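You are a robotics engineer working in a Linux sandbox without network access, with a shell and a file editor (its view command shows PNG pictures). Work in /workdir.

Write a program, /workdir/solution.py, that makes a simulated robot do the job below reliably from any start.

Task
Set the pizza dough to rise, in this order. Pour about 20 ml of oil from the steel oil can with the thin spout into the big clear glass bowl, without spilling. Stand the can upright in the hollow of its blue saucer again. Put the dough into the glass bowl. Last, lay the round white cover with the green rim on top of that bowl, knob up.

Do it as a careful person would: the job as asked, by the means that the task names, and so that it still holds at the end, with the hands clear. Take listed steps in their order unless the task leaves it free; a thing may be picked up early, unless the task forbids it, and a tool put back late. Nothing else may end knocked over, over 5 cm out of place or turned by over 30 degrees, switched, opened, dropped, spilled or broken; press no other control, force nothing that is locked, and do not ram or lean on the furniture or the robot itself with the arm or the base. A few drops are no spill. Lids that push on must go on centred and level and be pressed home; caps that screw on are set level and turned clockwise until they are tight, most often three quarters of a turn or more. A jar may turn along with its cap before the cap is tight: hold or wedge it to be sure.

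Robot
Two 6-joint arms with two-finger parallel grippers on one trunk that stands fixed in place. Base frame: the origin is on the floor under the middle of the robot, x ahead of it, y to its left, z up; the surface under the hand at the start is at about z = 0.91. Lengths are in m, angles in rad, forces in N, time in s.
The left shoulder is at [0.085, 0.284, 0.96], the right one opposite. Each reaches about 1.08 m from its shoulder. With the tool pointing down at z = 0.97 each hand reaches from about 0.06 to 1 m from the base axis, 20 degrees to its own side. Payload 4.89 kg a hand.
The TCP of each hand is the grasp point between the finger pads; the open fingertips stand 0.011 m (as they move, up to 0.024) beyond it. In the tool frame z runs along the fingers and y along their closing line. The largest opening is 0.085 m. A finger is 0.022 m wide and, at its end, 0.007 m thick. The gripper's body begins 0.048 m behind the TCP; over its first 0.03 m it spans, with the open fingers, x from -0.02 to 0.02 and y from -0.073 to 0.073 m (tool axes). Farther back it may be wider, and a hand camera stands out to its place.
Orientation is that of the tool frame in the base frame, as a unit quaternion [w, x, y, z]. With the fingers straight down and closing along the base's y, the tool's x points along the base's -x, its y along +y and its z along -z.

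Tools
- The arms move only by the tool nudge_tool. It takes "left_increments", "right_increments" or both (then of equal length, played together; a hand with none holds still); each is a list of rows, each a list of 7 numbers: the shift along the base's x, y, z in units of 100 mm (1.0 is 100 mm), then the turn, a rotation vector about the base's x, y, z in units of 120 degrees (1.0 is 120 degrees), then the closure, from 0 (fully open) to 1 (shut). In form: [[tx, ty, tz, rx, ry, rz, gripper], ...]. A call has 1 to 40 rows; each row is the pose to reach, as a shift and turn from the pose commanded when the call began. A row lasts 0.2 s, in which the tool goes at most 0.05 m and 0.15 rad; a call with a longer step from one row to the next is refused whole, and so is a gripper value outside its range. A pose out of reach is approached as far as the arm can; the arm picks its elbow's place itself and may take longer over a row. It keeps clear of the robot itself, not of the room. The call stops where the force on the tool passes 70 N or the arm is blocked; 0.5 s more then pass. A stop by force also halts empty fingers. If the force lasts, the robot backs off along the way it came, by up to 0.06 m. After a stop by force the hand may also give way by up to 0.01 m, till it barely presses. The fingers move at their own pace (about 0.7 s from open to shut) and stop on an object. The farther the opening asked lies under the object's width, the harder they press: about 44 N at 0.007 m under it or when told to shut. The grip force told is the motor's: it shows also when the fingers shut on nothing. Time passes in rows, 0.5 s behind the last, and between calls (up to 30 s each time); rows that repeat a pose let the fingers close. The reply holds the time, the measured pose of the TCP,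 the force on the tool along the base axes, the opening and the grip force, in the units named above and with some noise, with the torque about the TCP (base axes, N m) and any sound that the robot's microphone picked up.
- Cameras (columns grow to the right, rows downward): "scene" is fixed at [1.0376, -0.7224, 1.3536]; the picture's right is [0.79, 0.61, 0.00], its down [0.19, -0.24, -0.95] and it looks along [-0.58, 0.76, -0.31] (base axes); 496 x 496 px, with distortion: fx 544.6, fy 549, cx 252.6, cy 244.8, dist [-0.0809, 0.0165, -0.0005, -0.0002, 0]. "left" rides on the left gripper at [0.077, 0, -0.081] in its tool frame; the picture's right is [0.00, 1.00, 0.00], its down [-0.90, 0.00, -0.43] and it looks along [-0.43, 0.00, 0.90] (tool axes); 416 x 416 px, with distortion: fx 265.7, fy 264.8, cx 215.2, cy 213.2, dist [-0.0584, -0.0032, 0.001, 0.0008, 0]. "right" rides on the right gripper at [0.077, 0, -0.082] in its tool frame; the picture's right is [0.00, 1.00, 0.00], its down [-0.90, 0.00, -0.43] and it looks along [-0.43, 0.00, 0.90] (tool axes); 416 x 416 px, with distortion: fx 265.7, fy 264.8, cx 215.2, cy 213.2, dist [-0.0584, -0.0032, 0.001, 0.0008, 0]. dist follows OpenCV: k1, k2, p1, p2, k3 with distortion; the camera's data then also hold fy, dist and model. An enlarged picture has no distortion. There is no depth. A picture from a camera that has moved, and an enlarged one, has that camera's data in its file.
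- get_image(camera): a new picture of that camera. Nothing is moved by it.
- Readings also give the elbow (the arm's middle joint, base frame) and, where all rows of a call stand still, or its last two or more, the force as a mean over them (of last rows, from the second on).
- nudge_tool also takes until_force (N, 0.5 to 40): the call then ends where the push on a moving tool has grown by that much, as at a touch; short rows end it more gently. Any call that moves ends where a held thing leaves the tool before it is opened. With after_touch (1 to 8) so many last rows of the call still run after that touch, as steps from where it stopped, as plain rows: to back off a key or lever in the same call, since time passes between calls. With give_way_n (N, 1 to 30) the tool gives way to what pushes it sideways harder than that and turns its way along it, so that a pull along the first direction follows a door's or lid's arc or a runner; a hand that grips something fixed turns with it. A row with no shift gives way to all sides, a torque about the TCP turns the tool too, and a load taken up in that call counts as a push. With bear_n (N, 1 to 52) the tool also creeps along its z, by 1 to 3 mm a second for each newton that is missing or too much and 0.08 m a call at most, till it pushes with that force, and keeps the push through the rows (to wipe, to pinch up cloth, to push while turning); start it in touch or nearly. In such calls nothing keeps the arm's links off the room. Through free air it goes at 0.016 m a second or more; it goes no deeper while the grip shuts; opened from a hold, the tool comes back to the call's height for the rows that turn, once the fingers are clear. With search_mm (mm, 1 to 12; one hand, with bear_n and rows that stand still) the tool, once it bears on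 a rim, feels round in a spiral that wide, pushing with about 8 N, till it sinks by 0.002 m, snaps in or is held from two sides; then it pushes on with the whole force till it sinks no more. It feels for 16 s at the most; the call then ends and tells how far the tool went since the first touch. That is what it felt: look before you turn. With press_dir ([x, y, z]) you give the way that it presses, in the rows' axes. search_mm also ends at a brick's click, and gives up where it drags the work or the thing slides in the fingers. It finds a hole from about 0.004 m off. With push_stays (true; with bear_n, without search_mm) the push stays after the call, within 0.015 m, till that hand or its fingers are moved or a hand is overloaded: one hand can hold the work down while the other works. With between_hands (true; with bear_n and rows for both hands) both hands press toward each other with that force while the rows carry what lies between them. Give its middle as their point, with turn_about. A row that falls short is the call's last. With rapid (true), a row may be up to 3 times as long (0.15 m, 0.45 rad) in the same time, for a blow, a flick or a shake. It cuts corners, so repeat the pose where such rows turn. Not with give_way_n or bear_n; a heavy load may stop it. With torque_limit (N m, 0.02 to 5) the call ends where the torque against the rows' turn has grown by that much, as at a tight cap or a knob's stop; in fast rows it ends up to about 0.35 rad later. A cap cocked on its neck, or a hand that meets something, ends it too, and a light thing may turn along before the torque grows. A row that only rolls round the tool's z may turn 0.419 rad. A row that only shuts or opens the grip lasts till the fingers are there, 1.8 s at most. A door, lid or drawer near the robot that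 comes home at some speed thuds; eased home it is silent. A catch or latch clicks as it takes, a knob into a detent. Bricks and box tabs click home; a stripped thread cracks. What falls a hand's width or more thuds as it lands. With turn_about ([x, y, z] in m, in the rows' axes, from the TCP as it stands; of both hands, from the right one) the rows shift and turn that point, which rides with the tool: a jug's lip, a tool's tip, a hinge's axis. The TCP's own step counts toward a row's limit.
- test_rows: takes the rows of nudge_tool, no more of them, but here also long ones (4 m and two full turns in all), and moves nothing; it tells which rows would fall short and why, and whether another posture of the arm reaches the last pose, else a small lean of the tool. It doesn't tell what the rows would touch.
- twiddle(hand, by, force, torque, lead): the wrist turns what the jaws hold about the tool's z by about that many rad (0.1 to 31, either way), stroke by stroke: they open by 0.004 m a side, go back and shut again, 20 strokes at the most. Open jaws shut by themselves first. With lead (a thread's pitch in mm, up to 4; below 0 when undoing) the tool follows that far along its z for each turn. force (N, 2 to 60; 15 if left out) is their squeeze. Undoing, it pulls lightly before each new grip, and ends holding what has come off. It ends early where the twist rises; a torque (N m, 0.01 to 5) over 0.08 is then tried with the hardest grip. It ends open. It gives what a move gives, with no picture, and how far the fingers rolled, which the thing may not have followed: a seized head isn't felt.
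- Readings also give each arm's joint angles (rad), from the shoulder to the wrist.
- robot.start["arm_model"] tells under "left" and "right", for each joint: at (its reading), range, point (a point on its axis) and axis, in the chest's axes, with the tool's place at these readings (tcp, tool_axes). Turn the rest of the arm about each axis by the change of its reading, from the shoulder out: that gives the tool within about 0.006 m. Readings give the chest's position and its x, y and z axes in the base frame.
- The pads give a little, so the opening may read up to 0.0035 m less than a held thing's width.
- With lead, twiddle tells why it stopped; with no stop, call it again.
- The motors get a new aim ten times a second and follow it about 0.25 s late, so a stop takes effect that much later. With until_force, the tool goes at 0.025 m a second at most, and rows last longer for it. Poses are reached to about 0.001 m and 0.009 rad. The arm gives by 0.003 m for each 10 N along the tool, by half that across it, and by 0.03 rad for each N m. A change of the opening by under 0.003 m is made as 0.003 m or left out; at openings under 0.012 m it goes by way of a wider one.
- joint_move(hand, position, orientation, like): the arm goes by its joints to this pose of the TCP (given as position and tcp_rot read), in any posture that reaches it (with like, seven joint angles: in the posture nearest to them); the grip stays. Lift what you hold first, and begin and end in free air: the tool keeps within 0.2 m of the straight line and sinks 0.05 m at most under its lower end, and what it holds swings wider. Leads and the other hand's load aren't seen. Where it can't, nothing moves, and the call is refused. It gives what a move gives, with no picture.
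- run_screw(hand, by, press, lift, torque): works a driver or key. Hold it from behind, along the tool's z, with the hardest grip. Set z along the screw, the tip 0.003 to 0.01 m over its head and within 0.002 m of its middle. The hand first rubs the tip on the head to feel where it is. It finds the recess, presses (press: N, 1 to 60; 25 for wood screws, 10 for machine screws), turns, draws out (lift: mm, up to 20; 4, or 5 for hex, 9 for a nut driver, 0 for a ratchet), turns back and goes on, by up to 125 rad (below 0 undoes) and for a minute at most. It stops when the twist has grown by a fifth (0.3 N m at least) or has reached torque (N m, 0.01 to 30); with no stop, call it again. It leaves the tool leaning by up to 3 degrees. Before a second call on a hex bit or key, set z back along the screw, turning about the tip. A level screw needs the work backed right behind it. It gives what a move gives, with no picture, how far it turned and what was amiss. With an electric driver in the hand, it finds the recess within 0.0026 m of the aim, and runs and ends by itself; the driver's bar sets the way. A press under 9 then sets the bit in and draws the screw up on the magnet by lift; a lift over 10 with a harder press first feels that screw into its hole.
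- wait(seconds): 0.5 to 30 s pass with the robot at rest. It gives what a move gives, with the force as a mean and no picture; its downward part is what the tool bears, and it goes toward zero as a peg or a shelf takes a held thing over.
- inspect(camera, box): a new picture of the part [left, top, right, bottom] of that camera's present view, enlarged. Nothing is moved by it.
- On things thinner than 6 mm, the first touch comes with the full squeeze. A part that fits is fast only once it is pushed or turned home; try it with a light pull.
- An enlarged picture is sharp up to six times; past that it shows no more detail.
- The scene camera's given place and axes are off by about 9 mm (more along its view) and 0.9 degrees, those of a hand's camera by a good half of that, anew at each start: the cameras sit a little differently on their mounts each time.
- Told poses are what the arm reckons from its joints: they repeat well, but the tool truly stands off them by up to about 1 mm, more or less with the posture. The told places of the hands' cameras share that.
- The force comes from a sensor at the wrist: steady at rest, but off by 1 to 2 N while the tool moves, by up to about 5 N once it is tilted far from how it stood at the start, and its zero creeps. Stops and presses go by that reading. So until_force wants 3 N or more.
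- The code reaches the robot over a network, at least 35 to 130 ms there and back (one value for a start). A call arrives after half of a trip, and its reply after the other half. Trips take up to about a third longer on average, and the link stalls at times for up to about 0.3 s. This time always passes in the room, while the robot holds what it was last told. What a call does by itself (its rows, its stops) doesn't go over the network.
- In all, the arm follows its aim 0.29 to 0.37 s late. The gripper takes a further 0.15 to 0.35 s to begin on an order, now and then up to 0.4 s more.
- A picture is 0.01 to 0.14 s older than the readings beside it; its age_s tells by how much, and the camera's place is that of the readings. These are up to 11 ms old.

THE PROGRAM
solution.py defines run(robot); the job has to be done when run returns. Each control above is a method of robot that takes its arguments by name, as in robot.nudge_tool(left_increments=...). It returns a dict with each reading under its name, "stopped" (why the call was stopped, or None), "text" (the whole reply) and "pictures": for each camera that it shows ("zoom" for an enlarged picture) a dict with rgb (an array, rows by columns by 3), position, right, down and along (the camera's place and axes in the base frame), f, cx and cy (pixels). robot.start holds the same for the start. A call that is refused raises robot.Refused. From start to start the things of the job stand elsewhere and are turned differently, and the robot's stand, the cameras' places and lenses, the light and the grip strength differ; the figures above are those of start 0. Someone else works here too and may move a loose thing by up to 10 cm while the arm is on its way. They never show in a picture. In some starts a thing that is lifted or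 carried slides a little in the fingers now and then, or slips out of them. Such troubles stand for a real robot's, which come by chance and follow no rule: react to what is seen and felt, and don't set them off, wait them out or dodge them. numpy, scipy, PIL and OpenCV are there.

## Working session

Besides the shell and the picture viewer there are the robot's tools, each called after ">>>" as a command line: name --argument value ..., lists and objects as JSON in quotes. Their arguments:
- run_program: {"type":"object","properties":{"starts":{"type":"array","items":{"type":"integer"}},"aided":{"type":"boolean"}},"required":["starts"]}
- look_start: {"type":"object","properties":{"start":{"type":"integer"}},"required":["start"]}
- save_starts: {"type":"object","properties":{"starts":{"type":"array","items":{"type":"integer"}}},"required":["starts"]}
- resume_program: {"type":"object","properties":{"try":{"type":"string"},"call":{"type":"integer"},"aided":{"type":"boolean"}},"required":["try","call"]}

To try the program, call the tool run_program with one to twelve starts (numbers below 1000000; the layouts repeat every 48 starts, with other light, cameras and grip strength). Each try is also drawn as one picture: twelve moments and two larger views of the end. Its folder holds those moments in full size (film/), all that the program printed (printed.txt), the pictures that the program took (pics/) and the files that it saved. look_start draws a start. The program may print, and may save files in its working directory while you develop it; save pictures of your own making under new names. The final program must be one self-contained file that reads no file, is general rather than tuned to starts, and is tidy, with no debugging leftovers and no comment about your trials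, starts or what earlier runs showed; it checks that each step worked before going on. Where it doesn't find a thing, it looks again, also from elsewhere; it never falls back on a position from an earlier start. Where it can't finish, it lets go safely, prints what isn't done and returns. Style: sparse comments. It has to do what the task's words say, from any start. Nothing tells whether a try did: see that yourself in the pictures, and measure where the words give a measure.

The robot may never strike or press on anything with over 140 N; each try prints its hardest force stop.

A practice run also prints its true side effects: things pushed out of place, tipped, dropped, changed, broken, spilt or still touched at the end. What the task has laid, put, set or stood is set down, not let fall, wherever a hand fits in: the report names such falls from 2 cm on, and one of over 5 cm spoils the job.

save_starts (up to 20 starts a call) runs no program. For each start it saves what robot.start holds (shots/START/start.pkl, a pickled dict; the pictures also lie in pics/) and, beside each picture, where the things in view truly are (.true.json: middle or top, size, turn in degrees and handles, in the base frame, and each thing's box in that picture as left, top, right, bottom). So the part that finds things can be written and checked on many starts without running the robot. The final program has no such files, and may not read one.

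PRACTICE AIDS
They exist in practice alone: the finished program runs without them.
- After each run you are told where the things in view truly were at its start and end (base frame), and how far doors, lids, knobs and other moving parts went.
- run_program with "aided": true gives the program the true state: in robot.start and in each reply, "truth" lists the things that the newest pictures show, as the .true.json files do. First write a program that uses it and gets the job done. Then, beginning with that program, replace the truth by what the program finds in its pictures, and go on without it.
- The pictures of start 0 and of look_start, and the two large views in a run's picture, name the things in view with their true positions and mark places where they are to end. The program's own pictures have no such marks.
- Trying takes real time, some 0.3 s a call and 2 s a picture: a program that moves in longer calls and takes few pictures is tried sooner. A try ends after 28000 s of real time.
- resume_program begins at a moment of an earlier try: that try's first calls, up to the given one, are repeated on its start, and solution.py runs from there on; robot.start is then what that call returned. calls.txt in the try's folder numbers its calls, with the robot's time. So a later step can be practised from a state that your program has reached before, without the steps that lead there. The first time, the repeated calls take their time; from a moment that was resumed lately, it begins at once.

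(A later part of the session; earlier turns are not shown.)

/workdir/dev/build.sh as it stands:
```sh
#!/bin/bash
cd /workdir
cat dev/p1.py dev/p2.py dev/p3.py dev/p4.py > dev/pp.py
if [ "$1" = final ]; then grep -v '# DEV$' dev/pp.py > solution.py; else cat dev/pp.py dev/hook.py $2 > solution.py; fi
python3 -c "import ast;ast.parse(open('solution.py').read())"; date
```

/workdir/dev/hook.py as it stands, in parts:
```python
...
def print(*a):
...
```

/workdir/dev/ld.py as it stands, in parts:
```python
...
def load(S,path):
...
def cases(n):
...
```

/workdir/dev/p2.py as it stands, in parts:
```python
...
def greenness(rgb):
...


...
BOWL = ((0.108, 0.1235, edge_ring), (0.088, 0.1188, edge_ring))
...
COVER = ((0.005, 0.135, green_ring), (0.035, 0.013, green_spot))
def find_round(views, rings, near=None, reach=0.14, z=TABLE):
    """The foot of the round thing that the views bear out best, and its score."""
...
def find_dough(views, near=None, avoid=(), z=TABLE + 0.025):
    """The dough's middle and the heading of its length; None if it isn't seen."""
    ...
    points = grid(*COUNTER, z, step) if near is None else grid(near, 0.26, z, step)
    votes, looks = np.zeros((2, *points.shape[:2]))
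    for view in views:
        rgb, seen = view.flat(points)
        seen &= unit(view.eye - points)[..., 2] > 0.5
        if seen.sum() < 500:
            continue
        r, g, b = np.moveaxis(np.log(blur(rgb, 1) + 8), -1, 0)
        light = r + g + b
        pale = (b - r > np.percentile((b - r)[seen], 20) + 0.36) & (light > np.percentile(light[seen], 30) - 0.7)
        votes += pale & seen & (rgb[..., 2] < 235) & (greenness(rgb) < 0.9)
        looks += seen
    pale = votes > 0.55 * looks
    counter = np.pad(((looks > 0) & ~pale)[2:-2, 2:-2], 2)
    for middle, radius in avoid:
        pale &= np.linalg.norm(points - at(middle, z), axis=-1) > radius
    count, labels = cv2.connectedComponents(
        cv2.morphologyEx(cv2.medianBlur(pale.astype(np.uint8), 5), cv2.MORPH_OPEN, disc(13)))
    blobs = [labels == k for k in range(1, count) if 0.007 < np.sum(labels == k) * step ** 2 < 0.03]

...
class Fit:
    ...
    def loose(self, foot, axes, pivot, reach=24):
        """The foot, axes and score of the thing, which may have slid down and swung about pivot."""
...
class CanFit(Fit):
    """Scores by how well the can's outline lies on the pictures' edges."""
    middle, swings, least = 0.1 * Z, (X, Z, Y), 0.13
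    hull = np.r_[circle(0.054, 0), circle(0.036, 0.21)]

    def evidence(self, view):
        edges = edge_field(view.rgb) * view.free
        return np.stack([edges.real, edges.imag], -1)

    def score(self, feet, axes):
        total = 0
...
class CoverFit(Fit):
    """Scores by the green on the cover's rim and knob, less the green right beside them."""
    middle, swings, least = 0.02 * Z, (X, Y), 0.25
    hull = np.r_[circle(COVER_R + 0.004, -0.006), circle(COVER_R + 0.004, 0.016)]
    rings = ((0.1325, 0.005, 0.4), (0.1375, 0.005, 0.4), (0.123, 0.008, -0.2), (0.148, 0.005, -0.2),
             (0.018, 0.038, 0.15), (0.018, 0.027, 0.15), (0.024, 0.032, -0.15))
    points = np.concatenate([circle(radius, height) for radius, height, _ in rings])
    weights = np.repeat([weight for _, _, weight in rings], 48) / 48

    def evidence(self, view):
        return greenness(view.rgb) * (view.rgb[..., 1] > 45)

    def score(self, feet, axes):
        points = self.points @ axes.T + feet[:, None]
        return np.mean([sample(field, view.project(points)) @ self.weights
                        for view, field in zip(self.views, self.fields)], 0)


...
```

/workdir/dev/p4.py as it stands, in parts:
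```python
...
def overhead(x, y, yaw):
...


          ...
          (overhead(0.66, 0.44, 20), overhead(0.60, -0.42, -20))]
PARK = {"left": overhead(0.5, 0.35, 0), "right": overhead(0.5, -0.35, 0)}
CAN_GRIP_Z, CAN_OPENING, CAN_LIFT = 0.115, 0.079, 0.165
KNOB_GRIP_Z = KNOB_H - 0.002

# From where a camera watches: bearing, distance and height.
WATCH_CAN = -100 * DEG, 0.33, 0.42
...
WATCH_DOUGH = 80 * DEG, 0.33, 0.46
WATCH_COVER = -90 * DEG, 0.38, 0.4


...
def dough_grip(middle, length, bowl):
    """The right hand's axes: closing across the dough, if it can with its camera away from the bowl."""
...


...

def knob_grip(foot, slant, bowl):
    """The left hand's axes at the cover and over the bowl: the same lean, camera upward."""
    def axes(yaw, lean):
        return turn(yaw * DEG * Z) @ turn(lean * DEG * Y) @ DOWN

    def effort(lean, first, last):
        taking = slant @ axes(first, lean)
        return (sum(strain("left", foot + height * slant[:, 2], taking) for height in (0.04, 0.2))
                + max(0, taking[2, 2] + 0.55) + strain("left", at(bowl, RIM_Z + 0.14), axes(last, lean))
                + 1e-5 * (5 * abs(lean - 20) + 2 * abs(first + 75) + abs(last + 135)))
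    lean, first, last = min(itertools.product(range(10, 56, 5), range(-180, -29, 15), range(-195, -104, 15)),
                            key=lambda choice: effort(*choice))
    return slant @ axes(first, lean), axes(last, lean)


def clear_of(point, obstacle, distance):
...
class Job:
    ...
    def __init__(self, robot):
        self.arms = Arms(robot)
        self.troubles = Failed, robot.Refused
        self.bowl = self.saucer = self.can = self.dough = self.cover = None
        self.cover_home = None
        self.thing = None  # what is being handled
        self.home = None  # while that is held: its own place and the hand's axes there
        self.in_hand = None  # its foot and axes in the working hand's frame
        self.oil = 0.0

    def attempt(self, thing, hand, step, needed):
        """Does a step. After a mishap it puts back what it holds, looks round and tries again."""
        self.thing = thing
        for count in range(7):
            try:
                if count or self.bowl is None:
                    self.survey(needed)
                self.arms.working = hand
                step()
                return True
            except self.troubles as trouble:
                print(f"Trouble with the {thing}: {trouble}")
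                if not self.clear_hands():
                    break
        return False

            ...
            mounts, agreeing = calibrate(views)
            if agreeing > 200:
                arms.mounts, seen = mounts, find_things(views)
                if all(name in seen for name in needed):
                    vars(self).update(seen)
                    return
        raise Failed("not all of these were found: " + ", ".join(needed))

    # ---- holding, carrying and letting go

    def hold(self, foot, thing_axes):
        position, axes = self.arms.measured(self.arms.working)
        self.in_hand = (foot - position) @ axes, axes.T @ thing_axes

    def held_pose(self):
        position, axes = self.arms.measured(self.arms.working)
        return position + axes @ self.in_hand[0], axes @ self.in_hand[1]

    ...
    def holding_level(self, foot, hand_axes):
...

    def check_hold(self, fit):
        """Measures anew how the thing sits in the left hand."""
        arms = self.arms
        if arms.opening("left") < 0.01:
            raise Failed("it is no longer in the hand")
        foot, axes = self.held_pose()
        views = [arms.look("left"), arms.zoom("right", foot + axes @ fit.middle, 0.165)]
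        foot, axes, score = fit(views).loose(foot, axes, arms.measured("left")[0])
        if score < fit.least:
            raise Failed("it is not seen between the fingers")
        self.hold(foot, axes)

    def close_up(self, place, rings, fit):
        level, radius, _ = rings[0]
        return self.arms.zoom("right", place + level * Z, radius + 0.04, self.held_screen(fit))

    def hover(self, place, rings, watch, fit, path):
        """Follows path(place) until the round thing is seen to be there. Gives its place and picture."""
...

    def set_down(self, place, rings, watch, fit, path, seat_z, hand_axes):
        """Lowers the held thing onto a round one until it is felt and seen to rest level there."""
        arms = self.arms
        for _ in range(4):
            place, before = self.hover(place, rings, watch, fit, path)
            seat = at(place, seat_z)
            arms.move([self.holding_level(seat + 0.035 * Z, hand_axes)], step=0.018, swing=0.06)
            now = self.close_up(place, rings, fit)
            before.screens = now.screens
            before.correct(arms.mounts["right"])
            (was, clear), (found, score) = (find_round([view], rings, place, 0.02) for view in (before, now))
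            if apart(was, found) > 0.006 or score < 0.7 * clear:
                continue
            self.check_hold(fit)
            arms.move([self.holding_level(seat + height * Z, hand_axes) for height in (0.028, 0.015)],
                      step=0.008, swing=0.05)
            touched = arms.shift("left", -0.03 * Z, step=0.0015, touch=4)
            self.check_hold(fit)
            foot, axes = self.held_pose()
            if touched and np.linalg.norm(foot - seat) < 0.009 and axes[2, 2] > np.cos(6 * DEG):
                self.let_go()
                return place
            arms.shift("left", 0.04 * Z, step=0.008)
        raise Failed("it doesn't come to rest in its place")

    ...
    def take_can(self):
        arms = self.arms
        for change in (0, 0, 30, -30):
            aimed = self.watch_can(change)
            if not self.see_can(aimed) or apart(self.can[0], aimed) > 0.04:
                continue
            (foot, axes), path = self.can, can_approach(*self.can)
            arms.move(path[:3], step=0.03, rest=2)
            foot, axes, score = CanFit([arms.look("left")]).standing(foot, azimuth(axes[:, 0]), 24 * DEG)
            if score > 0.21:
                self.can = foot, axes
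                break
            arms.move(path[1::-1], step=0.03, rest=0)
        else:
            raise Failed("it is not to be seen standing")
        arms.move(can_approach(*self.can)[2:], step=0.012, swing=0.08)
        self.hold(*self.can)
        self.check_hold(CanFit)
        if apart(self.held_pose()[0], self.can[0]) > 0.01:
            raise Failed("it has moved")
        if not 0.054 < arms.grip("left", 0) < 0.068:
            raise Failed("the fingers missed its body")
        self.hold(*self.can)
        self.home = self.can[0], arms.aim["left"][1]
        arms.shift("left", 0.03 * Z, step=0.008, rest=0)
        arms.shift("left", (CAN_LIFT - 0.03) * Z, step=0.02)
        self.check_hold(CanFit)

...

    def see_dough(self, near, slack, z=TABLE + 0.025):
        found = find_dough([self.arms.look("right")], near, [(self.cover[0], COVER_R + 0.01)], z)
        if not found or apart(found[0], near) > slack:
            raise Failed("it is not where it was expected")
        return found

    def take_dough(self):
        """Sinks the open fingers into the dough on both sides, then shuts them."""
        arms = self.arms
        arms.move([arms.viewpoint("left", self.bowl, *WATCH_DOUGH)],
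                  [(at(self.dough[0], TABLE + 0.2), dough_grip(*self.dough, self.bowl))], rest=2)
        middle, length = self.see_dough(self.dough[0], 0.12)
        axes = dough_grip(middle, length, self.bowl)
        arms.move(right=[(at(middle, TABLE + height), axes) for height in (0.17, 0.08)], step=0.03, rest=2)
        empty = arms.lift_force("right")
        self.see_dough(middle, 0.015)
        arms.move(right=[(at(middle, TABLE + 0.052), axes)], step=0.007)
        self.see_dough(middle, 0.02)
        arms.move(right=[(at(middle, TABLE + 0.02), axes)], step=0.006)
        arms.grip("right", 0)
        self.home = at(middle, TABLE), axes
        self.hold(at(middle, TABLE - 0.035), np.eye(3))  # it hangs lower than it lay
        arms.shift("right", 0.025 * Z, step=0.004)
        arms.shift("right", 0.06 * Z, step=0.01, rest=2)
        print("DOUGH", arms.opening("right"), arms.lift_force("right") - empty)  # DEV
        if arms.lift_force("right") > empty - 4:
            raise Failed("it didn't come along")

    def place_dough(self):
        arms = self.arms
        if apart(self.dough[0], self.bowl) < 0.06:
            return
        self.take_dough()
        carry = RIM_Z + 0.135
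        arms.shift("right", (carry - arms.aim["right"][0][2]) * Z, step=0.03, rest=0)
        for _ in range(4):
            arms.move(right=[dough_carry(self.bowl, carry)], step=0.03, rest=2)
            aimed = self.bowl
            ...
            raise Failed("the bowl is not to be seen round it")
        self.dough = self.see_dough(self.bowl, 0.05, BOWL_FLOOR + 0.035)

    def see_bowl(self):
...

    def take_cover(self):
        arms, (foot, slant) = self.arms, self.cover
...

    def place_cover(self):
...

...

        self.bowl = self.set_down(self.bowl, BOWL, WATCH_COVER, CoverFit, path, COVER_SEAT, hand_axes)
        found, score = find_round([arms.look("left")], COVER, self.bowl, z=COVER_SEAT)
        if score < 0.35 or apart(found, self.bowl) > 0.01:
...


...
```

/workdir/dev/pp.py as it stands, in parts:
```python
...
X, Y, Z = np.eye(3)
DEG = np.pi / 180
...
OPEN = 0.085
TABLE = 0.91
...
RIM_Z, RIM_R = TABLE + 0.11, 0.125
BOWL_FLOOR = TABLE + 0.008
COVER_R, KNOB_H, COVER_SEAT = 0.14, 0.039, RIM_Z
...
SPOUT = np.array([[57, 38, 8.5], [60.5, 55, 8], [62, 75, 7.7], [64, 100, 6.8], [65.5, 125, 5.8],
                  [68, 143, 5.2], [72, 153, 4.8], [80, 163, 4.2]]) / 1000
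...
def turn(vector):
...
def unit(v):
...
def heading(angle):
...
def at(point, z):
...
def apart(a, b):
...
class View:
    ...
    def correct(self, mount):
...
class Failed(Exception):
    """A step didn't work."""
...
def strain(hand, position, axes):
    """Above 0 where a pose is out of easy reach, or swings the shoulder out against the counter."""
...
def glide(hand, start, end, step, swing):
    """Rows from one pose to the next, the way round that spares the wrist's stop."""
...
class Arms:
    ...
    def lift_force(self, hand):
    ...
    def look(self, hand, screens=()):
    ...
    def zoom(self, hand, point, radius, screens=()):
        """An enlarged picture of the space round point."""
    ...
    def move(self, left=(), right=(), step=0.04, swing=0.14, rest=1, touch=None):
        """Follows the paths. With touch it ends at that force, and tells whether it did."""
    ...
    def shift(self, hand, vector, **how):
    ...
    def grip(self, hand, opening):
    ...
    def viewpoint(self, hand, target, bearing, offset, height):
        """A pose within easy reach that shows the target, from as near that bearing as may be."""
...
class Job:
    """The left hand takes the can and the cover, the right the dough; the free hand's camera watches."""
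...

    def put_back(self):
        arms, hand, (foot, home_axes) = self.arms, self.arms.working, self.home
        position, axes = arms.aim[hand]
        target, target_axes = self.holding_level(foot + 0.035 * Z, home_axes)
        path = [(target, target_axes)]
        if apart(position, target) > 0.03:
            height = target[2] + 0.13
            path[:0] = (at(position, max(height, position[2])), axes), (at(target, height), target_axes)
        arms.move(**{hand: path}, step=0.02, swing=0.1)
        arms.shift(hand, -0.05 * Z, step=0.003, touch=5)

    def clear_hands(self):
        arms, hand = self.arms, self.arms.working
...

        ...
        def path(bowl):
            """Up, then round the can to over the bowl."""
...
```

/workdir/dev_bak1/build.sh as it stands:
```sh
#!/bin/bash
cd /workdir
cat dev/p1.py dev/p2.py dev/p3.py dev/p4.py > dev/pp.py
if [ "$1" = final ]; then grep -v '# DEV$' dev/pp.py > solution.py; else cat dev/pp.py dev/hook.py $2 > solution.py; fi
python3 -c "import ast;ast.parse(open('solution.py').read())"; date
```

```bash
cd /workdir; rm -rf dev_bak2; mkdir dev_bak2; cp dev/p?.py dev_bak2; python3 - <<'E'
def sub(f,a,b):
    s=open(f).read(); assert s.count(a)==1,(s.count(a),a); open(f,'w').write(s.replace(a,b))
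p2,p4='dev/p2.py','dev/p4.py'
sub(p2,"""        light = r + g + b
        pale = (b - r > np.percentile((b - r)[seen], 20) + 0.36) & (light > np.percentile(light[seen], 30) - 0.7)
        votes += pale & seen & (rgb[..., 2] < 235) & (greenness(rgb) < 0.9)
""","""        low, high = np.percentile((b - r)[seen], (20, 95))
        pale = b - r > low + np.clip(0.6 * (high - low), 0.22, 0.32)
        lit = r + g + b > np.percentile((r + g + b)[seen], 30) - 0.7
        votes += pale & lit & seen & (rgb[..., 2] < 235) & (greenness(rgb) < 0.9)
""")
sub(p4,'''PARK = {"left": overhead(0.5, 0.35, 0), "right": overhead(0.5, -0.35, 0)}\n''','')
sub(p4,"KNOB_GRIP_Z = KNOB_H - 0.002\n","KNOB_GRIP_Z = KNOB_H - 0.002\nHOVER = 0.038\n")
sub(p4,"WATCH_COVER = -90 * DEG, 0.38, 0.4\n","WATCH_COVER = -90 * DEG, 0.38, 0.36\n")
sub(p4,'''def knob_grip(foot, slant, bowl):
    """The left hand's axes at the cover and over the bowl: the same lean, camera upward."""
''','''def knob_grip(foot, slant, standby, bowl):
    """The left hand's axes at the cover and over the bowl: the same lean, camera upward."""
''')
sub(p4,'''                + max(0, taking[2, 2] + 0.55) + strain("left", at(bowl, RIM_Z + 0.14), axes(last, lean))
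''','''                + max(0, taking[2, 2] + 0.55) + strain("left", standby + KNOB_H * Z, axes(first, lean))
                + strain("left", at(bowl, RIM_Z + 0.14), axes(last, lean))
''')
sub(p4,'''        self.oil = 0.0

''','''        self.missed_at = None  # where a thing last seemed to have gone from
        self.oil = 0.0

''')
sub(p4,"for count in range(7):","for count in range(10):")
sub(p4,'''    # ---- holding, carrying and letting go
''','''    def may_have_moved(self, place, seen_there):
        """A thing that was missed at this place before, and then found there after all, is merely hard to see."""
        if seen_there or (self.missed_at is not None and apart(place, self.missed_at) < 0.005):
            return False
        self.missed_at = place
        return True

    # ---- holding, carrying and letting go
''')
sub(p4,'''    def check_hold(self, fit):''','''    def carrying(self, foot, hand_axes):
        """The path that takes the held thing to this foot, level; the cover's goes round the can."""
        end = self.holding_level(foot, hand_axes)
        if self.thing == "can":
            return [end]
        room = min(0.27, apart(end[0], self.can[0]))
        return [(clear_of(position, self.can[0], room), axes)
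                for position, axes in glide("left", self.arms.aim["left"], end, 0.05, 0.33)]

    def check_hold(self, fit):''')
sub(p4,'''        views = [arms.look("left"), arms.zoom("right", foot + axes @ fit.middle, 0.165)]
''','''        views = [arms.look("left")]
        if apart(foot, arms.aim["right"][0]) < 0.37:
            views.append(arms.zoom("right", foot + axes @ fit.middle, 0.165))
''')
sub(p4,'''    def set_down(self, place, rings, watch, fit, path, seat_z, hand_axes):
        """Lowers the held thing onto a round one until it is felt and seen to rest level there."""
        arms = self.arms
        for _ in range(4):
            place, before = self.hover(place, rings, watch, fit, path)
            seat = at(place, seat_z)
            arms.move([self.holding_level(seat + 0.035 * Z, hand_axes)], step=0.018, swing=0.06)
            now = self.close_up(place, rings, fit)
            before.screens = now.screens
            before.correct(arms.mounts["right"])
            (was, clear), (found, score) = (find_round([view], rings, place, 0.02) for view in (before, now))
            if apart(was, found) > 0.006 or score < 0.7 * clear:
                continue
''','''    def still_there(self, place, rings, fit, before):
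        now = self.close_up(place, rings, fit)
        before.screens = now.screens
        before.correct(self.arms.mounts["right"])
        was, clear = find_round([before], rings, place, 0.008)
        return find_round([now], rings, was, 0.003)[1] > 0.75 * clear

    def set_down(self, place, rings, watch, fit, path, seat_z, hand_axes):
        """Lowers the held thing onto a round one until it is felt and seen to rest level there."""
        arms = self.arms
        for _ in range(4):
            place, before = self.hover(place, rings, watch, fit, path)
            self.check_slide(fit)
            seat = at(place, seat_z)
            arms.move(self.carrying(seat + HOVER * Z, hand_axes), step=0.018, swing=0.07)
            if self.may_have_moved(place, self.still_there(place, rings, fit, before)):
                continue
''')
sub(p4,'''            arms.shift("left", 0.04 * Z, step=0.008)
''','''            arms.shift("left", HOVER * Z, step=0.008)
''')
sub(p4,'''    def close_up(self''','''    def check_slide(self, fit):
        if np.linalg.norm(self.in_hand[0]) > fit.hangs_safely:
            raise Failed("it has slid too far in the fingers")

    def close_up(self''')
sub(p2,"middle, swings, least = 0.1 * Z, (X, Z, Y), 0.13","middle, swings, least, hangs_safely = 0.1 * Z, (X, Z, Y), 0.13, 0.17")
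sub(p2,"middle, swings, least = 0.02 * Z, (X, Y), 0.25","middle, swings, least, hangs_safely = 0.02 * Z, (X, Y), 0.25, 0.05")
sub(p4,'''        if apart(self.held_pose()[0], self.can[0]) > 0.01:''','''        if self.may_have_moved(self.can[0], apart(self.held_pose()[0], self.can[0]) < 0.01):''')
s=open(p4).read()
a=s.index("    def see_dough"); b=s.index('        arms.move(right=[(at(middle, TABLE + 0.02), axes)], step=0.006)')
s=s[:a]+'''    def see_dough(self, near, slack, z=TABLE + 0.025):
        found = find_dough([self.arms.look("right")], near, [(self.cover[0], COVER_R + 0.01)], z)
        return found if found and apart(found[0], near) < slack else None

    def take_dough(self):
        """Sinks the open fingers into the dough on both sides, then shuts them."""
        arms = self.arms
        arms.move([arms.viewpoint("left", self.bowl, *WATCH_DOUGH)],
                  [(at(self.dough[0], TABLE + 0.2), dough_grip(*self.dough, self.bowl))], rest=2)
        found = self.see_dough(self.dough[0], 0.12)
        if not found:
            raise Failed("it is not where it was expected")
        middle, axes = found[0], dough_grip(*found, self.bowl)
        arms.move(right=[(at(middle, TABLE + 0.17), axes)], step=0.03, rest=2)
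        empty = arms.lift_force("right")
        for height, step in ((0.08, 0.03), (0.052, 0.007)):
            arms.move(right=[(at(middle, TABLE + height), axes)], step=step)
            if self.may_have_moved(middle, self.see_dough(middle, 0.015)):
                raise Failed("it has moved")
'''+s[b:]
s=s.replace('''        self.dough = self.see_dough(self.bowl, 0.05, BOWL_FLOOR + 0.035)
''','''        if not self.see_dough(self.bowl, 0.05, BOWL_FLOOR + 0.035):
            raise Failed("it is not to be seen in the bowl")
''')
a=s.index("    def take_cover"); b=s.index('        found, score = find_round([arms.look("left")], COVER, self.bowl')
s=s[:a]+'''    def beside(self, bowl):
        """Where the cover waits with the whole bowl in sight."""
        aside = bowl + 0.28 * unit(at(self.cover_home[0] - bowl, 0))
        return clear_of(at(aside, COVER_SEAT + HOVER), self.can[0], 0.27)

    def take_cover(self):
        arms, (foot, slant) = self.arms, self.cover
        axes, last_axes = knob_grip(foot, slant, self.beside(self.bowl), self.bowl)
        arms.opening_asked["left"] = OPEN
        near = foot + 0.1 * slant[:, 2]
        arms.move([(at(near, TABLE + 0.28), axes), (near, axes)],
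                  [arms.viewpoint("right", self.bowl, *WATCH_COVER)], rest=2)
        seen, _, score = CoverFit([arms.look("left")]).loose(foot, slant, foot, reach=0)
        if score < 0.4 or np.linalg.norm(seen - foot) > 0.012:
            raise Failed("it is not where it was expected")
        foot = at(seen, foot[2])
        arms.move([(foot + 0.07 * slant[:, 2], axes)], step=0.015, rest=0)
        if arms.move([(foot + KNOB_GRIP_Z * slant[:, 2], axes)], step=0.005, touch=8):
            raise Failed("the fingers met something on the way to its knob")
        if not 0.03 < arms.grip("left", 0) < 0.045:
            raise Failed("the fingers missed its knob")
        self.hold(foot, slant)
        self.home = self.cover_home, self.holding_level(foot, axes)[1]
        position, forward = arms.aim["left"][0], max(0, 0.35 - foot[0]) * X  # away from the shoulder
        arms.move([(position + 0.01 * Z, axes), (position + HOVER * Z + forward, axes)], step=0.012)
        self.check_hold(CoverFit)
        self.check_slide(CoverFit)
        arms.move([self.holding_level(at(self.held_pose()[0], COVER_SEAT + HOVER), axes)], step=0.025, rest=0)
        return last_axes

    def place_cover(self):
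        if self.cover_home is None or self.cover[0][2] < TABLE + 0.005:
            self.cover_home = at(self.cover[0], TABLE)
        arms, hand_axes = self.arms, self.take_cover()
        self.bowl = self.set_down(self.bowl, BOWL, WATCH_COVER, CoverFit,
                                  lambda bowl: self.carrying(self.beside(bowl), self.home[1]), COVER_SEAT, hand_axes)
'''+s[b:]
s=s.replace("self.cover_home[0] - bowl","self.cover_home - bowl")
open(p4,'w').write(s)
E
dev/build.sh; ls shots | wc -l; ls dev
```

```text
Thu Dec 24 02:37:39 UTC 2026
20
B.pkl
D.pkl
SA.pkl
a.py
base.py
build.sh
cache.py
cases.pkl
e1.py
e2.py
e3.py
e4.py
e5.py
e6.py
ev1.py
ev2.py
hook.py
ld.py
m.png
m2.png
mkc.py
mkreplay.py
mont.py
ortho.py
p1.py
p2.py
p3.py
p4.py
pp.py
tab.py
tr.py
```

```bash
cd /workdir; cat > dev/ed.py <<'E'
def sub(f,a,b):
    f=f'/workdir/dev/{f}.py'; s=open(f).read(); assert s.count(a)==1,(s.count(a),a); open(f,'w').write(s.replace(a,b))
def between(f,a,b,new):
    f=f'/workdir/dev/{f}.py'; s=open(f).read(); i=s.index(a); j=s.index(b,i); open(f,'w').write(s[:i]+new+s[j:])
E
python3 - <<'E'
import sys; sys.path.insert(0,'dev')
from ed import *
between('p4','    def put_back','    def clear_hands','''    def put_back(self):
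        arms, hand, (home, axes) = self.arms, self.arms.working, self.home
        foot = self.held_pose()[0]
        if apart(foot, home) > 0.06:
            arms.shift(hand, max(0, RIM_Z + HOVER - foot[2]) * Z, step=0.02, rest=0)
            arms.move(**{hand: self.carrying(at(home, RIM_Z + HOVER), axes)}, step=0.02, swing=0.1)
        arms.move(**{hand: [self.holding_level(home + 0.025 * Z, axes)]}, step=0.015, swing=0.1)
        arms.shift(hand, -0.04 * Z, step=0.003, touch=5)

''')
sub('p4','''        if self.thing == "can":
            return [end]''','''        if self.thing != "cover":
            return [end]''')
E
dev/build.sh; cat > dev/e5.py <<'E'
import sys,pickle,json,glob; sys.path.insert(0,'/workdir/dev')
import pp as S, numpy as np, types
from pp import *
rng=np.random.default_rng(0)
for moved in (0,1,2):
  res=[]
  for d in sorted(glob.glob('shots/*')):
    T={}
    for f in glob.glob(d+'/**/*.true.json',recursive=True):
        j=json.load(open(f)); j=j if isinstance(j,list) else j.get('things',j.get('truth'))
        T.update({t['name']:t for t in j})
    for rep in range(3 if moved else 1):
        bowl=at(T['glass mixing bowl']['centre'],TABLE); cov=at(T['round bowl cover']['centre'],TABLE); can=at(T['oil can lid']['centre'],0.914)
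        dv=heading(rng.uniform(0,7))*rng.uniform(0.05,0.1)
        if moved==1: cov=cov+dv
        if moved==2: bowl=bowl+dv
        if cov[0]<0.3 or bowl[0]<0.3 or apart(cov,can)<0.22 or apart(bowl,can)<0.22 or apart(cov,bowl)<0.27: continue
        J=Job.__new__(Job); J.can=(can,turn(-114*DEG*Z)); J.cover_home=cov; J.thing='cover'; J.arms=types.SimpleNamespace(aim={})
        a,b=knob_grip(cov,np.eye(3),J.beside(bowl),bowl); J.in_hand=(-KNOB_GRIP_Z*Z@a,a.T)
        p=[J.holding_level(at(cov+max(0,.35-cov[0])*X,RIM_Z+HOVER),a)]; J.arms.aim['left']=p[-1]
        p+=J.carrying(J.beside(bowl),a); J.arms.aim['left']=p[-1]; p+=J.carrying(at(bowl,RIM_Z+HOVER),b)
        tip=can+0.085*J.can[1][:,0]
        res.append((d,max(strain('left',*q) for q in p),min(apart(q[0],tip) for q in p)-0.14,apart(J.beside(bowl),bowl),min(q[0][0] for q in p),apart(bowl,tip)-0.14))
  R=np.array([r[1:] for r in res]); print(moved,len(R),'min',R.min(0).round(3),'max',R.max(0).round(3)); print([(r[0],round(r[1],2)) for r in res if r[1]>0])
E
python3 dev/e5.py
cat > dev/e6.py <<'E'
import sys,pickle; sys.path.insert(0,'/workdir/dev')
import pp as S, numpy as np, cv2
from ld import *
rng=np.random.default_rng(0)
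for n,name,held,dz,fit,rings in (('B','glass mixing bowl','round bowl cover',0.019,S.CoverFit,S.BOWL),('SA','blue saucer','oil can lid',0.18,S.CanFit,S.SAUCER)):
    prev=None; done=set(); ok=[]; bad=[]
    for v in cases(n):
        if not v.zoom or name not in v.T: continue
        z=v.T[held]['centre'][2]
        if prev is not None and prev.run==v.run and v.run not in done and z<prev.T[held]['centre'][2]-0.03:
            done.add(v.run); b=S.at(v.T[name]['centre'],0.91)
            for u in (v,prev): u.screens=[*u.screens,np.array(v.T[held]['centre'])-dz*S.Z+fit.hull]; u.correct(u.mount)
            was,clear=S.find_round([prev],rings,b,0.008)
            ok.append(S.find_round([v],rings,was,0.003)[1]/clear)
            for k in range(8): bad.append(S.find_round([v],rings,was+S.heading(rng.uniform(0,7))*rng.uniform(0.02,0.1),0.003)[1]/clear)
        prev=v
    print(n,len(ok),np.sort(ok).round(2),'moved',np.percentile(bad,(50,90,97,100)).round(2))
E
python3 dev/e6.py
```

```text
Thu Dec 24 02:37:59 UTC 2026
B 29 [0.98 0.98 0.98 0.98 0.98 0.99 0.99 0.99 0.99 0.99 0.99 1.   1.   1.
 1.   1.   1.   1.   1.   1.   1.01 1.01 1.01 1.01 1.01 1.02 1.02 1.02
 1.03] moved [0.11 0.42 0.51 0.71]
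SA 31 [1.   1.   1.01 1.01 1.01 1.01 1.01 1.01 1.01 1.01 1.01 1.01 1.02 1.02
 1.02 1.02 1.02 1.02 1.02 1.02 1.03 1.03 1.03 1.04 1.04 1.04 1.06 1.06
 1.1  1.16 1.21] moved [0.01 0.17 0.25 0.34]Traceback (most recent call last):
  File "/workdir/dev/e5.py", line 13, in <module>
    bowl=at(T['glass mixing bowl']['centre'],TABLE); cov=at(T['round bowl cover']['centre'],TABLE); can=at(T['oil can lid']['centre'],0.914)
                                                                                                           ~^^^^^^^^^^^^^^^
KeyError: 'oil can lid'
```

```bash
cd /workdir; sed -i 's/> 0.75 \* clear/> 0.85 * clear/' dev/p4.py; dev/build.sh; sed -i "s/can=at(T\['oil can lid'\]\['centre'\],0.914)/can=at(T['pizza dough']['centre'],0.914)+[0.097,0.549,0]/" dev/e5.py; python3 dev/e5.py
```

```text
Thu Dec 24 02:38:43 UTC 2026
0 20 min [0.    0.023 0.28  0.341 0.037] max [0.    0.107 0.369 0.439 0.187]
[]
1 47 min [0.    0.023 0.27  0.342 0.037] max [0.    0.123 0.376 0.446 0.187]
[]
2 57 min [0.    0.001 0.249 0.345 0.034] max [0.    0.143 0.433 0.439 0.235]
[]
```

```bash
cd /workdir; python3 - <<'E'
import sys; sys.path.insert(0,'dev')
from ed import *
between('p4','        room = min(0.27, apart(end[0], self.can[0]))','    def check_hold','''        path, (can, can_axes) = glide("left", self.arms.aim["left"], end, 0.05, 0.33), self.can
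        for part, room in ((can, CAN_ROOM), (can + SPOUT[-1, 0] * can_axes[:, 0], CAN_ROOM - SPOUT[-1, 0])):
            path = [(clear_of(position, part, min(room, apart(end[0], part))), axes) for position, axes in path]
        return path

''')
sub('p4',"self.can[0], 0.27)","self.can[0], CAN_ROOM)")
sub('p4',"KNOB_GRIP_Z = KNOB_H - 0.002\nHOVER = 0.038\n","KNOB_GRIP_Z, CAN_ROOM, HOVER = KNOB_H - 0.002, COVER_R + 0.13, 0.038\n")
E
dev/build.sh; python3 dev/e5.py
```

```text
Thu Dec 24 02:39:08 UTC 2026
0 20 min [0.    0.037 0.28  0.341 0.037] max [0.    0.107 0.369 0.439 0.187]
[]
1 47 min [0.    0.037 0.27  0.342 0.037] max [0.    0.123 0.376 0.446 0.187]
[]
2 57 min [0.    0.034 0.249 0.345 0.034] max [0.    0.143 0.433 0.439 0.235]
[]
```

>>> run_program --starts '[48,56,66,67,97,98,100,101,104,105,106,107]' --aided true

```text
start 48: the program ran to its end; ended at 160 s after 131 calls; force stops 0; side effects: none; picture: runs/014_start48/film.png
truly, at the start (base frame, m): steel oil can middle [0.663, 0.273, 0.998], turned -114.0 degrees; glass mixing bowl middle [0.59, 0.028, 0.965], turned -3.0 degrees; saucer top [0.665, 0.278, 0.914], turned -90.0 degrees; pizza dough middle [0.568, -0.271, 0.933]; round bowl cover middle [0.389, 0.422, 0.929], turned -81.0 degrees; glass bowl rim top [0.59, 0.028, 1.02], turned -3.0 degrees; oil can lid middle [0.665, 0.278, 1.094], turned to -0.0 degrees (shut 0.0, open 105.0)
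truly, at the end (base frame, m): steel oil can middle [0.661, 0.274, 0.998], turned -114.0 degrees; glass mixing bowl middle [0.59, 0.028, 0.965], turned -3.0 degrees; round bowl cover middle [0.589, 0.028, 1.039], turned -141.0 degrees; glass bowl rim top [0.59, 0.028, 1.02], turned -3.0 degrees; oil can lid middle [0.664, 0.278, 1.094], turned to -0.0 degrees (shut 0.0, open 105.0); brush bristles middle [0.733, 0.189, 0.916], turned to 1.7 degrees (shut -60.0, open 60.0); blue saucer middle [0.664, 0.278, 0.92], turned -89.0 degrees; silicone basting brush middle [0.79, 0.255, 0.916], turned -131.0 degrees
truly, parts that move: oil can lid turns from 0 (shut) to 105 (open) degrees: -0 at the start, -0 to -0 on the way, -0 at the end; brush bristles turns from -60 (shut) to 60 (open) degrees: 1.7 at the start, 1.7 to 1.7 on the way, 1.7 at the end
About 19 ml of oil are in the bowl.
The dough is set to rise.

start 56: the program ran to its end; ended at 149 s after 135 calls; force stops 0; side effects: none; picture: runs/014_start56/film.png
truly, at the start (base frame, m): steel oil can middle [0.663, 0.223, 0.998], turned -114.0 degrees; glass mixing bowl middle [0.631, -0.057, 0.965], turned 162.0 degrees; saucer top [0.665, 0.228, 0.914], turned -90.0 degrees; pizza dough middle [0.568, -0.321, 0.933]; round bowl cover middle [0.398, 0.362, 0.929], turned 92.0 degrees; glass bowl rim top [0.631, -0.057, 1.02], turned 162.0 degrees; oil can lid middle [0.665, 0.228, 1.094], turned to -0.0 degrees (shut 0.0, open 105.0)
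truly, at the end (base frame, m): steel oil can middle [0.663, 0.223, 0.998], turned -106.0 degrees; glass mixing bowl middle [0.631, -0.057, 0.965], turned 162.0 degrees; saucer top [0.665, 0.228, 0.914], turned -90.0 degrees; round bowl cover middle [0.631, -0.055, 1.039], turned 33.0 degrees; glass bowl rim top [0.631, -0.057, 1.02], turned 162.0 degrees; oil can lid middle [0.665, 0.228, 1.094], turned to -0.0 degrees (shut 0.0, open 105.0); brush bristles middle [0.733, 0.139, 0.916], turned to 1.7 degrees (shut -60.0, open 60.0); silicone basting brush middle [0.789, 0.205, 0.916], turned -130.0 degrees; blue saucer middle [0.665, 0.228, 0.92], turned -90.0 degrees
truly, parts that move: oil can lid turns from 0 (shut) to 105 (open) degrees: -0 at the start, -0 to -0 on the way, -0 at the end; brush bristles turns from -60 (shut) to 60 (open) degrees: 1.7 at the start, 1.7 to 1.7 on the way, 1.7 at the end
About 20 ml of oil are in the bowl.
The dough is set to rise.

start 66: the program ran to its end; ended at 154 s after 131 calls; force stops 0; side effects: none; picture: runs/014_start66/film.png
truly, at the start (base frame, m): steel oil can middle [0.613, 0.273, 0.998], turned -114.0 degrees; glass mixing bowl middle [0.443, -0.004, 0.965], turned -2.0 degrees; pizza dough middle [0.518, -0.271, 0.933]; round bowl cover middle [0.325, 0.338, 0.929], turned 65.0 degrees; glass bowl rim top [0.443, -0.004, 1.02], turned -2.0 degrees; oil can lid middle [0.615, 0.278, 1.094], turned to -0.0 degrees (shut 0.0, open 105.0)
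truly, at the end (base frame, m): steel oil can middle [0.612, 0.272, 0.998], turned -114.0 degrees; glass mixing bowl middle [0.443, -0.004, 0.965], turned -2.0 degrees; round bowl cover middle [0.444, -0.005, 1.039], turned 5.0 degrees; glass bowl rim top [0.443, -0.004, 1.02], turned -2.0 degrees; oil can lid middle [0.614, 0.277, 1.094], turned to -0.0 degrees (shut 0.0, open 105.0); brush bristles middle [0.683, 0.189, 0.916], turned to 1.7 degrees (shut -60.0, open 60.0); blue saucer middle [0.614, 0.278, 0.92], turned -89.0 degrees
truly, parts that move: oil can lid turns from 0 (shut) to 105 (open) degrees: -0 at the start, -0 to -0 on the way, -0 at the end; brush bristles turns from -60 (shut) to 60 (open) degrees: 1.7 at the start, 1.7 to 1.7 on the way, 1.7 at the end
About 20 ml of oil are in the bowl.
The dough is set to rise.

start 67: the program ran to its end; ended at 160 s after 129 calls; force stops 0; side effects: none; picture: runs/014_start67/film.png
truly, at the start (base frame, m): steel oil can middle [0.613, 0.273, 0.998], turned -114.0 degrees; glass mixing bowl middle [0.421, 0.017, 0.965], turned 79.0 degrees; pizza dough middle [0.518, -0.271, 0.933]; round bowl cover middle [0.347, 0.407, 0.929], turned -90.0 degrees; glass bowl rim top [0.421, 0.017, 1.02], turned 79.0 degrees; oil can lid middle [0.615, 0.278, 1.094], turned to -0.0 degrees (shut 0.0, open 105.0)
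truly, at the end (base frame, m): steel oil can middle [0.612, 0.273, 1.0], turned -114.0 degrees; glass mixing bowl middle [0.421, 0.017, 0.965], turned 79.0 degrees; round bowl cover middle [0.42, 0.018, 1.039], turned -150.0 degrees; glass bowl rim top [0.421, 0.017, 1.02], turned 79.0 degrees; oil can lid middle [0.617, 0.276, 1.096], turned to -0.0 degrees (shut 0.0, open 105.0); brush bristles middle [0.683, 0.189, 0.916], turned to 1.7 degrees (shut -60.0, open 60.0); blue saucer middle [0.615, 0.278, 0.92], turned -90.0 degrees
truly, parts that move: oil can lid turns from 0 (shut) to 105 (open) degrees: -0 at the start, -0 to -0 on the way, -0 at the end; brush bristles turns from -60 (shut) to 60 (open) degrees: 1.7 at the start, 1.7 to 1.7 on the way, 1.7 at the end
About 20 ml of oil are in the bowl.
The dough is set to rise.

start 97: the program ran to its end; ended at 162 s after 133 calls; force stops 0; side effects: none; picture: runs/014_start97/film.png
truly, at the start (base frame, m): steel oil can middle [0.713, 0.223, 0.998], turned -114.0 degrees; glass mixing bowl middle [0.573, -0.082, 0.965], turned 174.0 degrees; pizza dough middle [0.618, -0.321, 0.933]; round bowl cover middle [0.411, 0.279, 0.929], turned 155.0 degrees; glass bowl rim top [0.573, -0.082, 1.02], turned 174.0 degrees; oil can lid middle [0.715, 0.228, 1.094], turned to -0.0 degrees (shut 0.0, open 105.0)
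truly, at the end (base frame, m): steel oil can middle [0.713, 0.223, 0.998], turned -114.0 degrees; glass mixing bowl middle [0.573, -0.082, 0.965], turned 174.0 degrees; round bowl cover middle [0.57, -0.081, 1.039], turned 95.0 degrees; glass bowl rim top [0.573, -0.082, 1.02], turned 174.0 degrees; oil can lid middle [0.715, 0.228, 1.094], turned to -0.0 degrees (shut 0.0, open 105.0); brush bristles middle [0.783, 0.139, 0.916], turned to 1.7 degrees (shut -60.0, open 60.0)
truly, parts that move: oil can lid turns from 0 (shut) to 105 (open) degrees: -0 at the start, -0 to -0 on the way, -0 at the end; brush bristles turns from -60 (shut) to 60 (open) degrees: 1.7 at the start, 1.7 to 1.7 on the way, 1.7 at the end
About 21 ml of oil are in the bowl.
The dough is set to rise.

start 98: the program ran to its end; ended at 160 s after 127 calls; force stops 0; side effects: none; picture: runs/014_start98/film.png
truly, at the start (base frame, m): steel oil can middle [0.663, 0.273, 0.998], turned -114.0 degrees; glass mixing bowl middle [0.439, -0.021, 0.965], turned -3.0 degrees; saucer top [0.665, 0.278, 0.914], turned -90.0 degrees; pizza dough middle [0.568, -0.271, 0.933]; round bowl cover middle [0.388, 0.451, 0.929], turned -24.0 degrees; glass bowl rim top [0.439, -0.021, 1.02], turned -3.0 degrees; oil can lid middle [0.665, 0.278, 1.094], turned to -0.0 degrees (shut 0.0, open 105.0)
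truly, at the end (base frame, m): steel oil can middle [0.663, 0.274, 1.0], turned -114.0 degrees; glass mixing bowl middle [0.439, -0.021, 0.965], turned -3.0 degrees; saucer top [0.665, 0.278, 0.914], turned -90.0 degrees; round bowl cover middle [0.441, -0.021, 1.039], turned -87.0 degrees; glass bowl rim top [0.439, -0.021, 1.02], turned -3.0 degrees; oil can lid middle [0.666, 0.274, 1.096], turned to -0.0 degrees (shut 0.0, open 105.0)
truly, parts that move: oil can lid turns from 0 (shut) to 105 (open) degrees: -0 at the start, -0 to -0 on the way, -0 at the end; brush bristles turns from -60 (shut) to 60 (open) degrees: 1.7 at the start, 1.7 to 1.7 on the way, 1.7 at the end
About 18 ml of oil are in the bowl.
The dough is set to rise.

start 100: the program ran to its end; ended at 157 s after 131 calls; force stops 0; side effects: none; picture: runs/014_start100/film.png
truly, at the start (base frame, m): steel oil can middle [0.613, 0.223, 0.998], turned -114.0 degrees; glass mixing bowl middle [0.708, -0.054, 0.965], turned 68.0 degrees; saucer top [0.615, 0.228, 0.914], turned -90.0 degrees; pizza dough middle [0.518, -0.321, 0.933]; round bowl cover middle [0.305, 0.361, 0.929], turned -88.0 degrees; glass bowl rim top [0.708, -0.054, 1.02], turned 68.0 degrees; oil can lid middle [0.615, 0.228, 1.094], turned to -0.0 degrees (shut 0.0, open 105.0)
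truly, at the end (base frame, m): steel oil can middle [0.613, 0.222, 0.998], turned -114.0 degrees; glass mixing bowl middle [0.708, -0.054, 0.965], turned 68.0 degrees; saucer top [0.615, 0.228, 0.914], turned -90.0 degrees; round bowl cover middle [0.707, -0.054, 1.039], turned -163.0 degrees; glass bowl rim top [0.708, -0.054, 1.02], turned 68.0 degrees; oil can lid middle [0.615, 0.227, 1.094], turned to -0.0 degrees (shut 0.0, open 105.0); brush bristles middle [0.683, 0.139, 0.916], turned to 1.7 degrees (shut -60.0, open 60.0); silicone basting brush middle [0.74, 0.205, 0.916], turned -131.0 degrees; blue saucer middle [0.615, 0.228, 0.92], turned -90.0 degrees
truly, parts that move: oil can lid turns from 0 (shut) to 105 (open) degrees: -0 at the start, -0 to -0 on the way, -0 at the end; brush bristles turns from -60 (shut) to 60 (open) degrees: 1.7 at the start, 1.7 to 1.7 on the way, 1.7 at the end
About 20 ml of oil are in the bowl.
The dough is set to rise.

start 101: the program ran to its end; ended at 160 s after 131 calls; force stops 0; side effects: none; picture: runs/014_start101/film.png
truly, at the start (base frame, m): steel oil can middle [0.663, 0.323, 0.998], turned -114.0 degrees; glass mixing bowl middle [0.726, 0.088, 0.965], turned -4.0 degrees; saucer top [0.665, 0.328, 0.914], turned -90.0 degrees; pizza dough middle [0.568, -0.221, 0.933]; round bowl cover middle [0.362, 0.502, 0.929], turned -172.0 degrees; glass bowl rim top [0.726, 0.088, 1.02], turned -4.0 degrees; oil can lid middle [0.665, 0.328, 1.094], turned to -0.0 degrees (shut 0.0, open 105.0)
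truly, at the end (base frame, m): steel oil can middle [0.663, 0.324, 0.998], turned -112.0 degrees; glass mixing bowl middle [0.726, 0.088, 0.965], turned -4.0 degrees; round bowl cover middle [0.729, 0.087, 1.039], turned 128.0 degrees; glass bowl rim top [0.726, 0.088, 1.02], turned -4.0 degrees; oil can lid middle [0.665, 0.329, 1.094], turned to -0.0 degrees (shut 0.0, open 105.0); brush bristles middle [0.733, 0.239, 0.916], turned to 1.7 degrees (shut -60.0, open 60.0); silicone basting brush middle [0.79, 0.305, 0.916], turned -131.0 degrees; blue saucer middle [0.665, 0.328, 0.92], turned -90.0 degrees
truly, parts that move: oil can lid turns from 0 (shut) to 105 (open) degrees: -0 at the start, -0 to -0 on the way, -0 at the end; brush bristles turns from -60 (shut) to 60 (open) degrees: 1.7 at the start, 1.7 to 1.7 on the way, 1.7 at the end
About 22 ml of oil are in the bowl.
The dough is set to rise.

start 104: the program ran to its end; ended at 152 s after 133 calls; force stops 0; side effects: none; picture: runs/014_start104/film.png
truly, at the start (base frame, m): steel oil can middle [0.663, 0.223, 0.998], turned -114.0 degrees; glass mixing bowl middle [0.631, -0.057, 0.965], turned 162.0 degrees; saucer top [0.665, 0.228, 0.914], turned -90.0 degrees; pizza dough middle [0.568, -0.321, 0.933]; round bowl cover middle [0.398, 0.362, 0.929], turned 92.0 degrees; glass bowl rim top [0.631, -0.057, 1.02], turned 162.0 degrees; oil can lid middle [0.665, 0.228, 1.094], turned to -0.0 degrees (shut 0.0, open 105.0)
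truly, at the end (base frame, m): steel oil can middle [0.663, 0.224, 0.998], turned -114.0 degrees; glass mixing bowl middle [0.631, -0.057, 0.965], turned 162.0 degrees; round bowl cover middle [0.631, -0.057, 1.039], turned 34.0 degrees; glass bowl rim top [0.631, -0.057, 1.02], turned 162.0 degrees; oil can lid middle [0.665, 0.228, 1.094], turned to -0.0 degrees (shut 0.0, open 105.0); brush bristles middle [0.733, 0.139, 0.916], turned to 1.7 degrees (shut -60.0, open 60.0); silicone basting brush middle [0.79, 0.205, 0.916], turned -131.0 degrees; blue saucer middle [0.665, 0.228, 0.92], turned -90.0 degrees
truly, parts that move: oil can lid turns from 0 (shut) to 105 (open) degrees: -0 at the start, -0 to -0 on the way, -0 at the end; brush bristles turns from -60 (shut) to 60 (open) degrees: 1.7 at the start, 1.7 to 1.7 on the way, 1.7 at the end
About 20 ml of oil are in the bowl.
The dough is set to rise.

start 105: the program ran to its end; ended at 151 s after 133 calls; force stops 0; side effects: none; picture: runs/014_start105/film.png
truly, at the start (base frame, m): steel oil can middle [0.663, 0.273, 0.998], turned -114.0 degrees; glass mixing bowl middle [0.716, 0.025, 0.965], turned 175.0 degrees; saucer top [0.665, 0.278, 0.914], turned -90.0 degrees; pizza dough middle [0.568, -0.271, 0.933]; round bowl cover middle [0.373, 0.123, 0.929], turned 71.0 degrees; glass bowl rim top [0.716, 0.025, 1.02], turned 175.0 degrees; oil can lid middle [0.665, 0.278, 1.094], turned to -0.0 degrees (shut 0.0, open 105.0)
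truly, at the end (base frame, m): steel oil can middle [0.663, 0.274, 0.998], turned -114.0 degrees; glass mixing bowl middle [0.716, 0.025, 0.965], turned 175.0 degrees; round bowl cover middle [0.718, 0.026, 1.039], turned 11.0 degrees; glass bowl rim top [0.716, 0.025, 1.02], turned 175.0 degrees; oil can lid middle [0.665, 0.279, 1.094], turned to -0.0 degrees (shut 0.0, open 105.0); silicone basting brush middle [0.789, 0.255, 0.916], turned -130.0 degrees; blue saucer middle [0.665, 0.278, 0.92], turned -90.0 degrees
truly, parts that move: oil can lid turns from 0 (shut) to 105 (open) degrees: -0 at the start, -0 to -0 on the way, -0 at the end; brush bristles turns from -60 (shut) to 60 (open) degrees: 1.7 at the start, 1.7 to 1.7 on the way, 1.7 at the end
About 19 ml of oil are in the bowl.
The dough is set to rise.

start 106: the program ran to its end; ended at 156 s after 129 calls; force stops 0; side effects: none; picture: runs/014_start106/film.png
truly, at the start (base frame, m): steel oil can middle [0.713, 0.273, 0.998], turned -114.0 degrees; glass mixing bowl middle [0.547, 0.03, 0.965], turned -93.0 degrees; saucer top [0.715, 0.278, 0.914], turned -90.0 degrees; pizza dough middle [0.618, -0.271, 0.933]; round bowl cover middle [0.437, 0.516, 0.929], turned 73.0 degrees; glass bowl rim top [0.547, 0.03, 1.02], turned -93.0 degrees; oil can lid middle [0.715, 0.278, 1.094], turned to -0.0 degrees (shut 0.0, open 105.0)
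truly, at the end (base frame, m): steel oil can middle [0.712, 0.274, 0.998], turned -115.0 degrees; glass mixing bowl middle [0.547, 0.03, 0.965], turned -93.0 degrees; round bowl cover middle [0.547, 0.029, 1.039], turned 13.0 degrees; glass bowl rim top [0.547, 0.03, 1.02], turned -93.0 degrees; oil can lid middle [0.715, 0.279, 1.094], turned to -0.0 degrees (shut 0.0, open 105.0); brush bristles middle [0.783, 0.189, 0.916], turned to 1.7 degrees (shut -60.0, open 60.0); blue saucer middle [0.715, 0.278, 0.92], turned -90.0 degrees
truly, parts that move: oil can lid turns from 0 (shut) to 105 (open) degrees: -0 at the start, -0 to -0 on the way, -0 at the end; brush bristles turns from -60 (shut) to 60 (open) degrees: 1.7 at the start, 1.7 to 1.7 on the way, 1.7 at the end
About 22 ml of oil are in the bowl.
The dough is set to rise.

start 107: the program ran to its end; ended at 158 s after 137 calls; force stops 0; side effects: none; picture: runs/014_start107/film.png
truly, at the start (base frame, m): steel oil can middle [0.613, 0.223, 0.998], turned -114.0 degrees; glass mixing bowl middle [0.381, -0.074, 0.965], turned 169.0 degrees; saucer top [0.615, 0.228, 0.914], turned -90.0 degrees; pizza dough middle [0.518, -0.321, 0.933]; round bowl cover middle [0.31, 0.424, 0.929], turned 101.0 degrees; glass bowl rim top [0.381, -0.074, 1.02], turned 169.0 degrees; oil can lid middle [0.615, 0.228, 1.094], turned to -0.0 degrees (shut 0.0, open 105.0); blue saucer middle [0.615, 0.228, 0.92], turned -90.0 degrees; brush bristles middle [0.683, 0.139, 0.916], turned to 1.7 degrees (shut -60.0, open 60.0); silicone basting brush middle [0.74, 0.205, 0.916], turned -131.0 degrees
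truly, at the end (base frame, m): steel oil can middle [0.611, 0.224, 0.999], turned -127.0 degrees; glass mixing bowl middle [0.381, -0.074, 0.965], turned 169.0 degrees; saucer top [0.615, 0.228, 0.914], turned -90.0 degrees; round bowl cover middle [0.383, -0.073, 1.039], turned 41.0 degrees; glass bowl rim top [0.381, -0.074, 1.02], turned 169.0 degrees; oil can lid middle [0.615, 0.226, 1.095], turned to -0.0 degrees (shut 0.0, open 105.0)
truly, parts that move: oil can lid turns from 0 (shut) to 105 (open) degrees: -0 at the start, -0 to -0 on the way, -0 at the end; brush bristles turns from -60 (shut) to 60 (open) degrees: 1.7 at the start, 1.7 to 1.7 on the way, 1.7 at the end
About 17 ml of oil are in the bowl.
The dough is set to rise.
```

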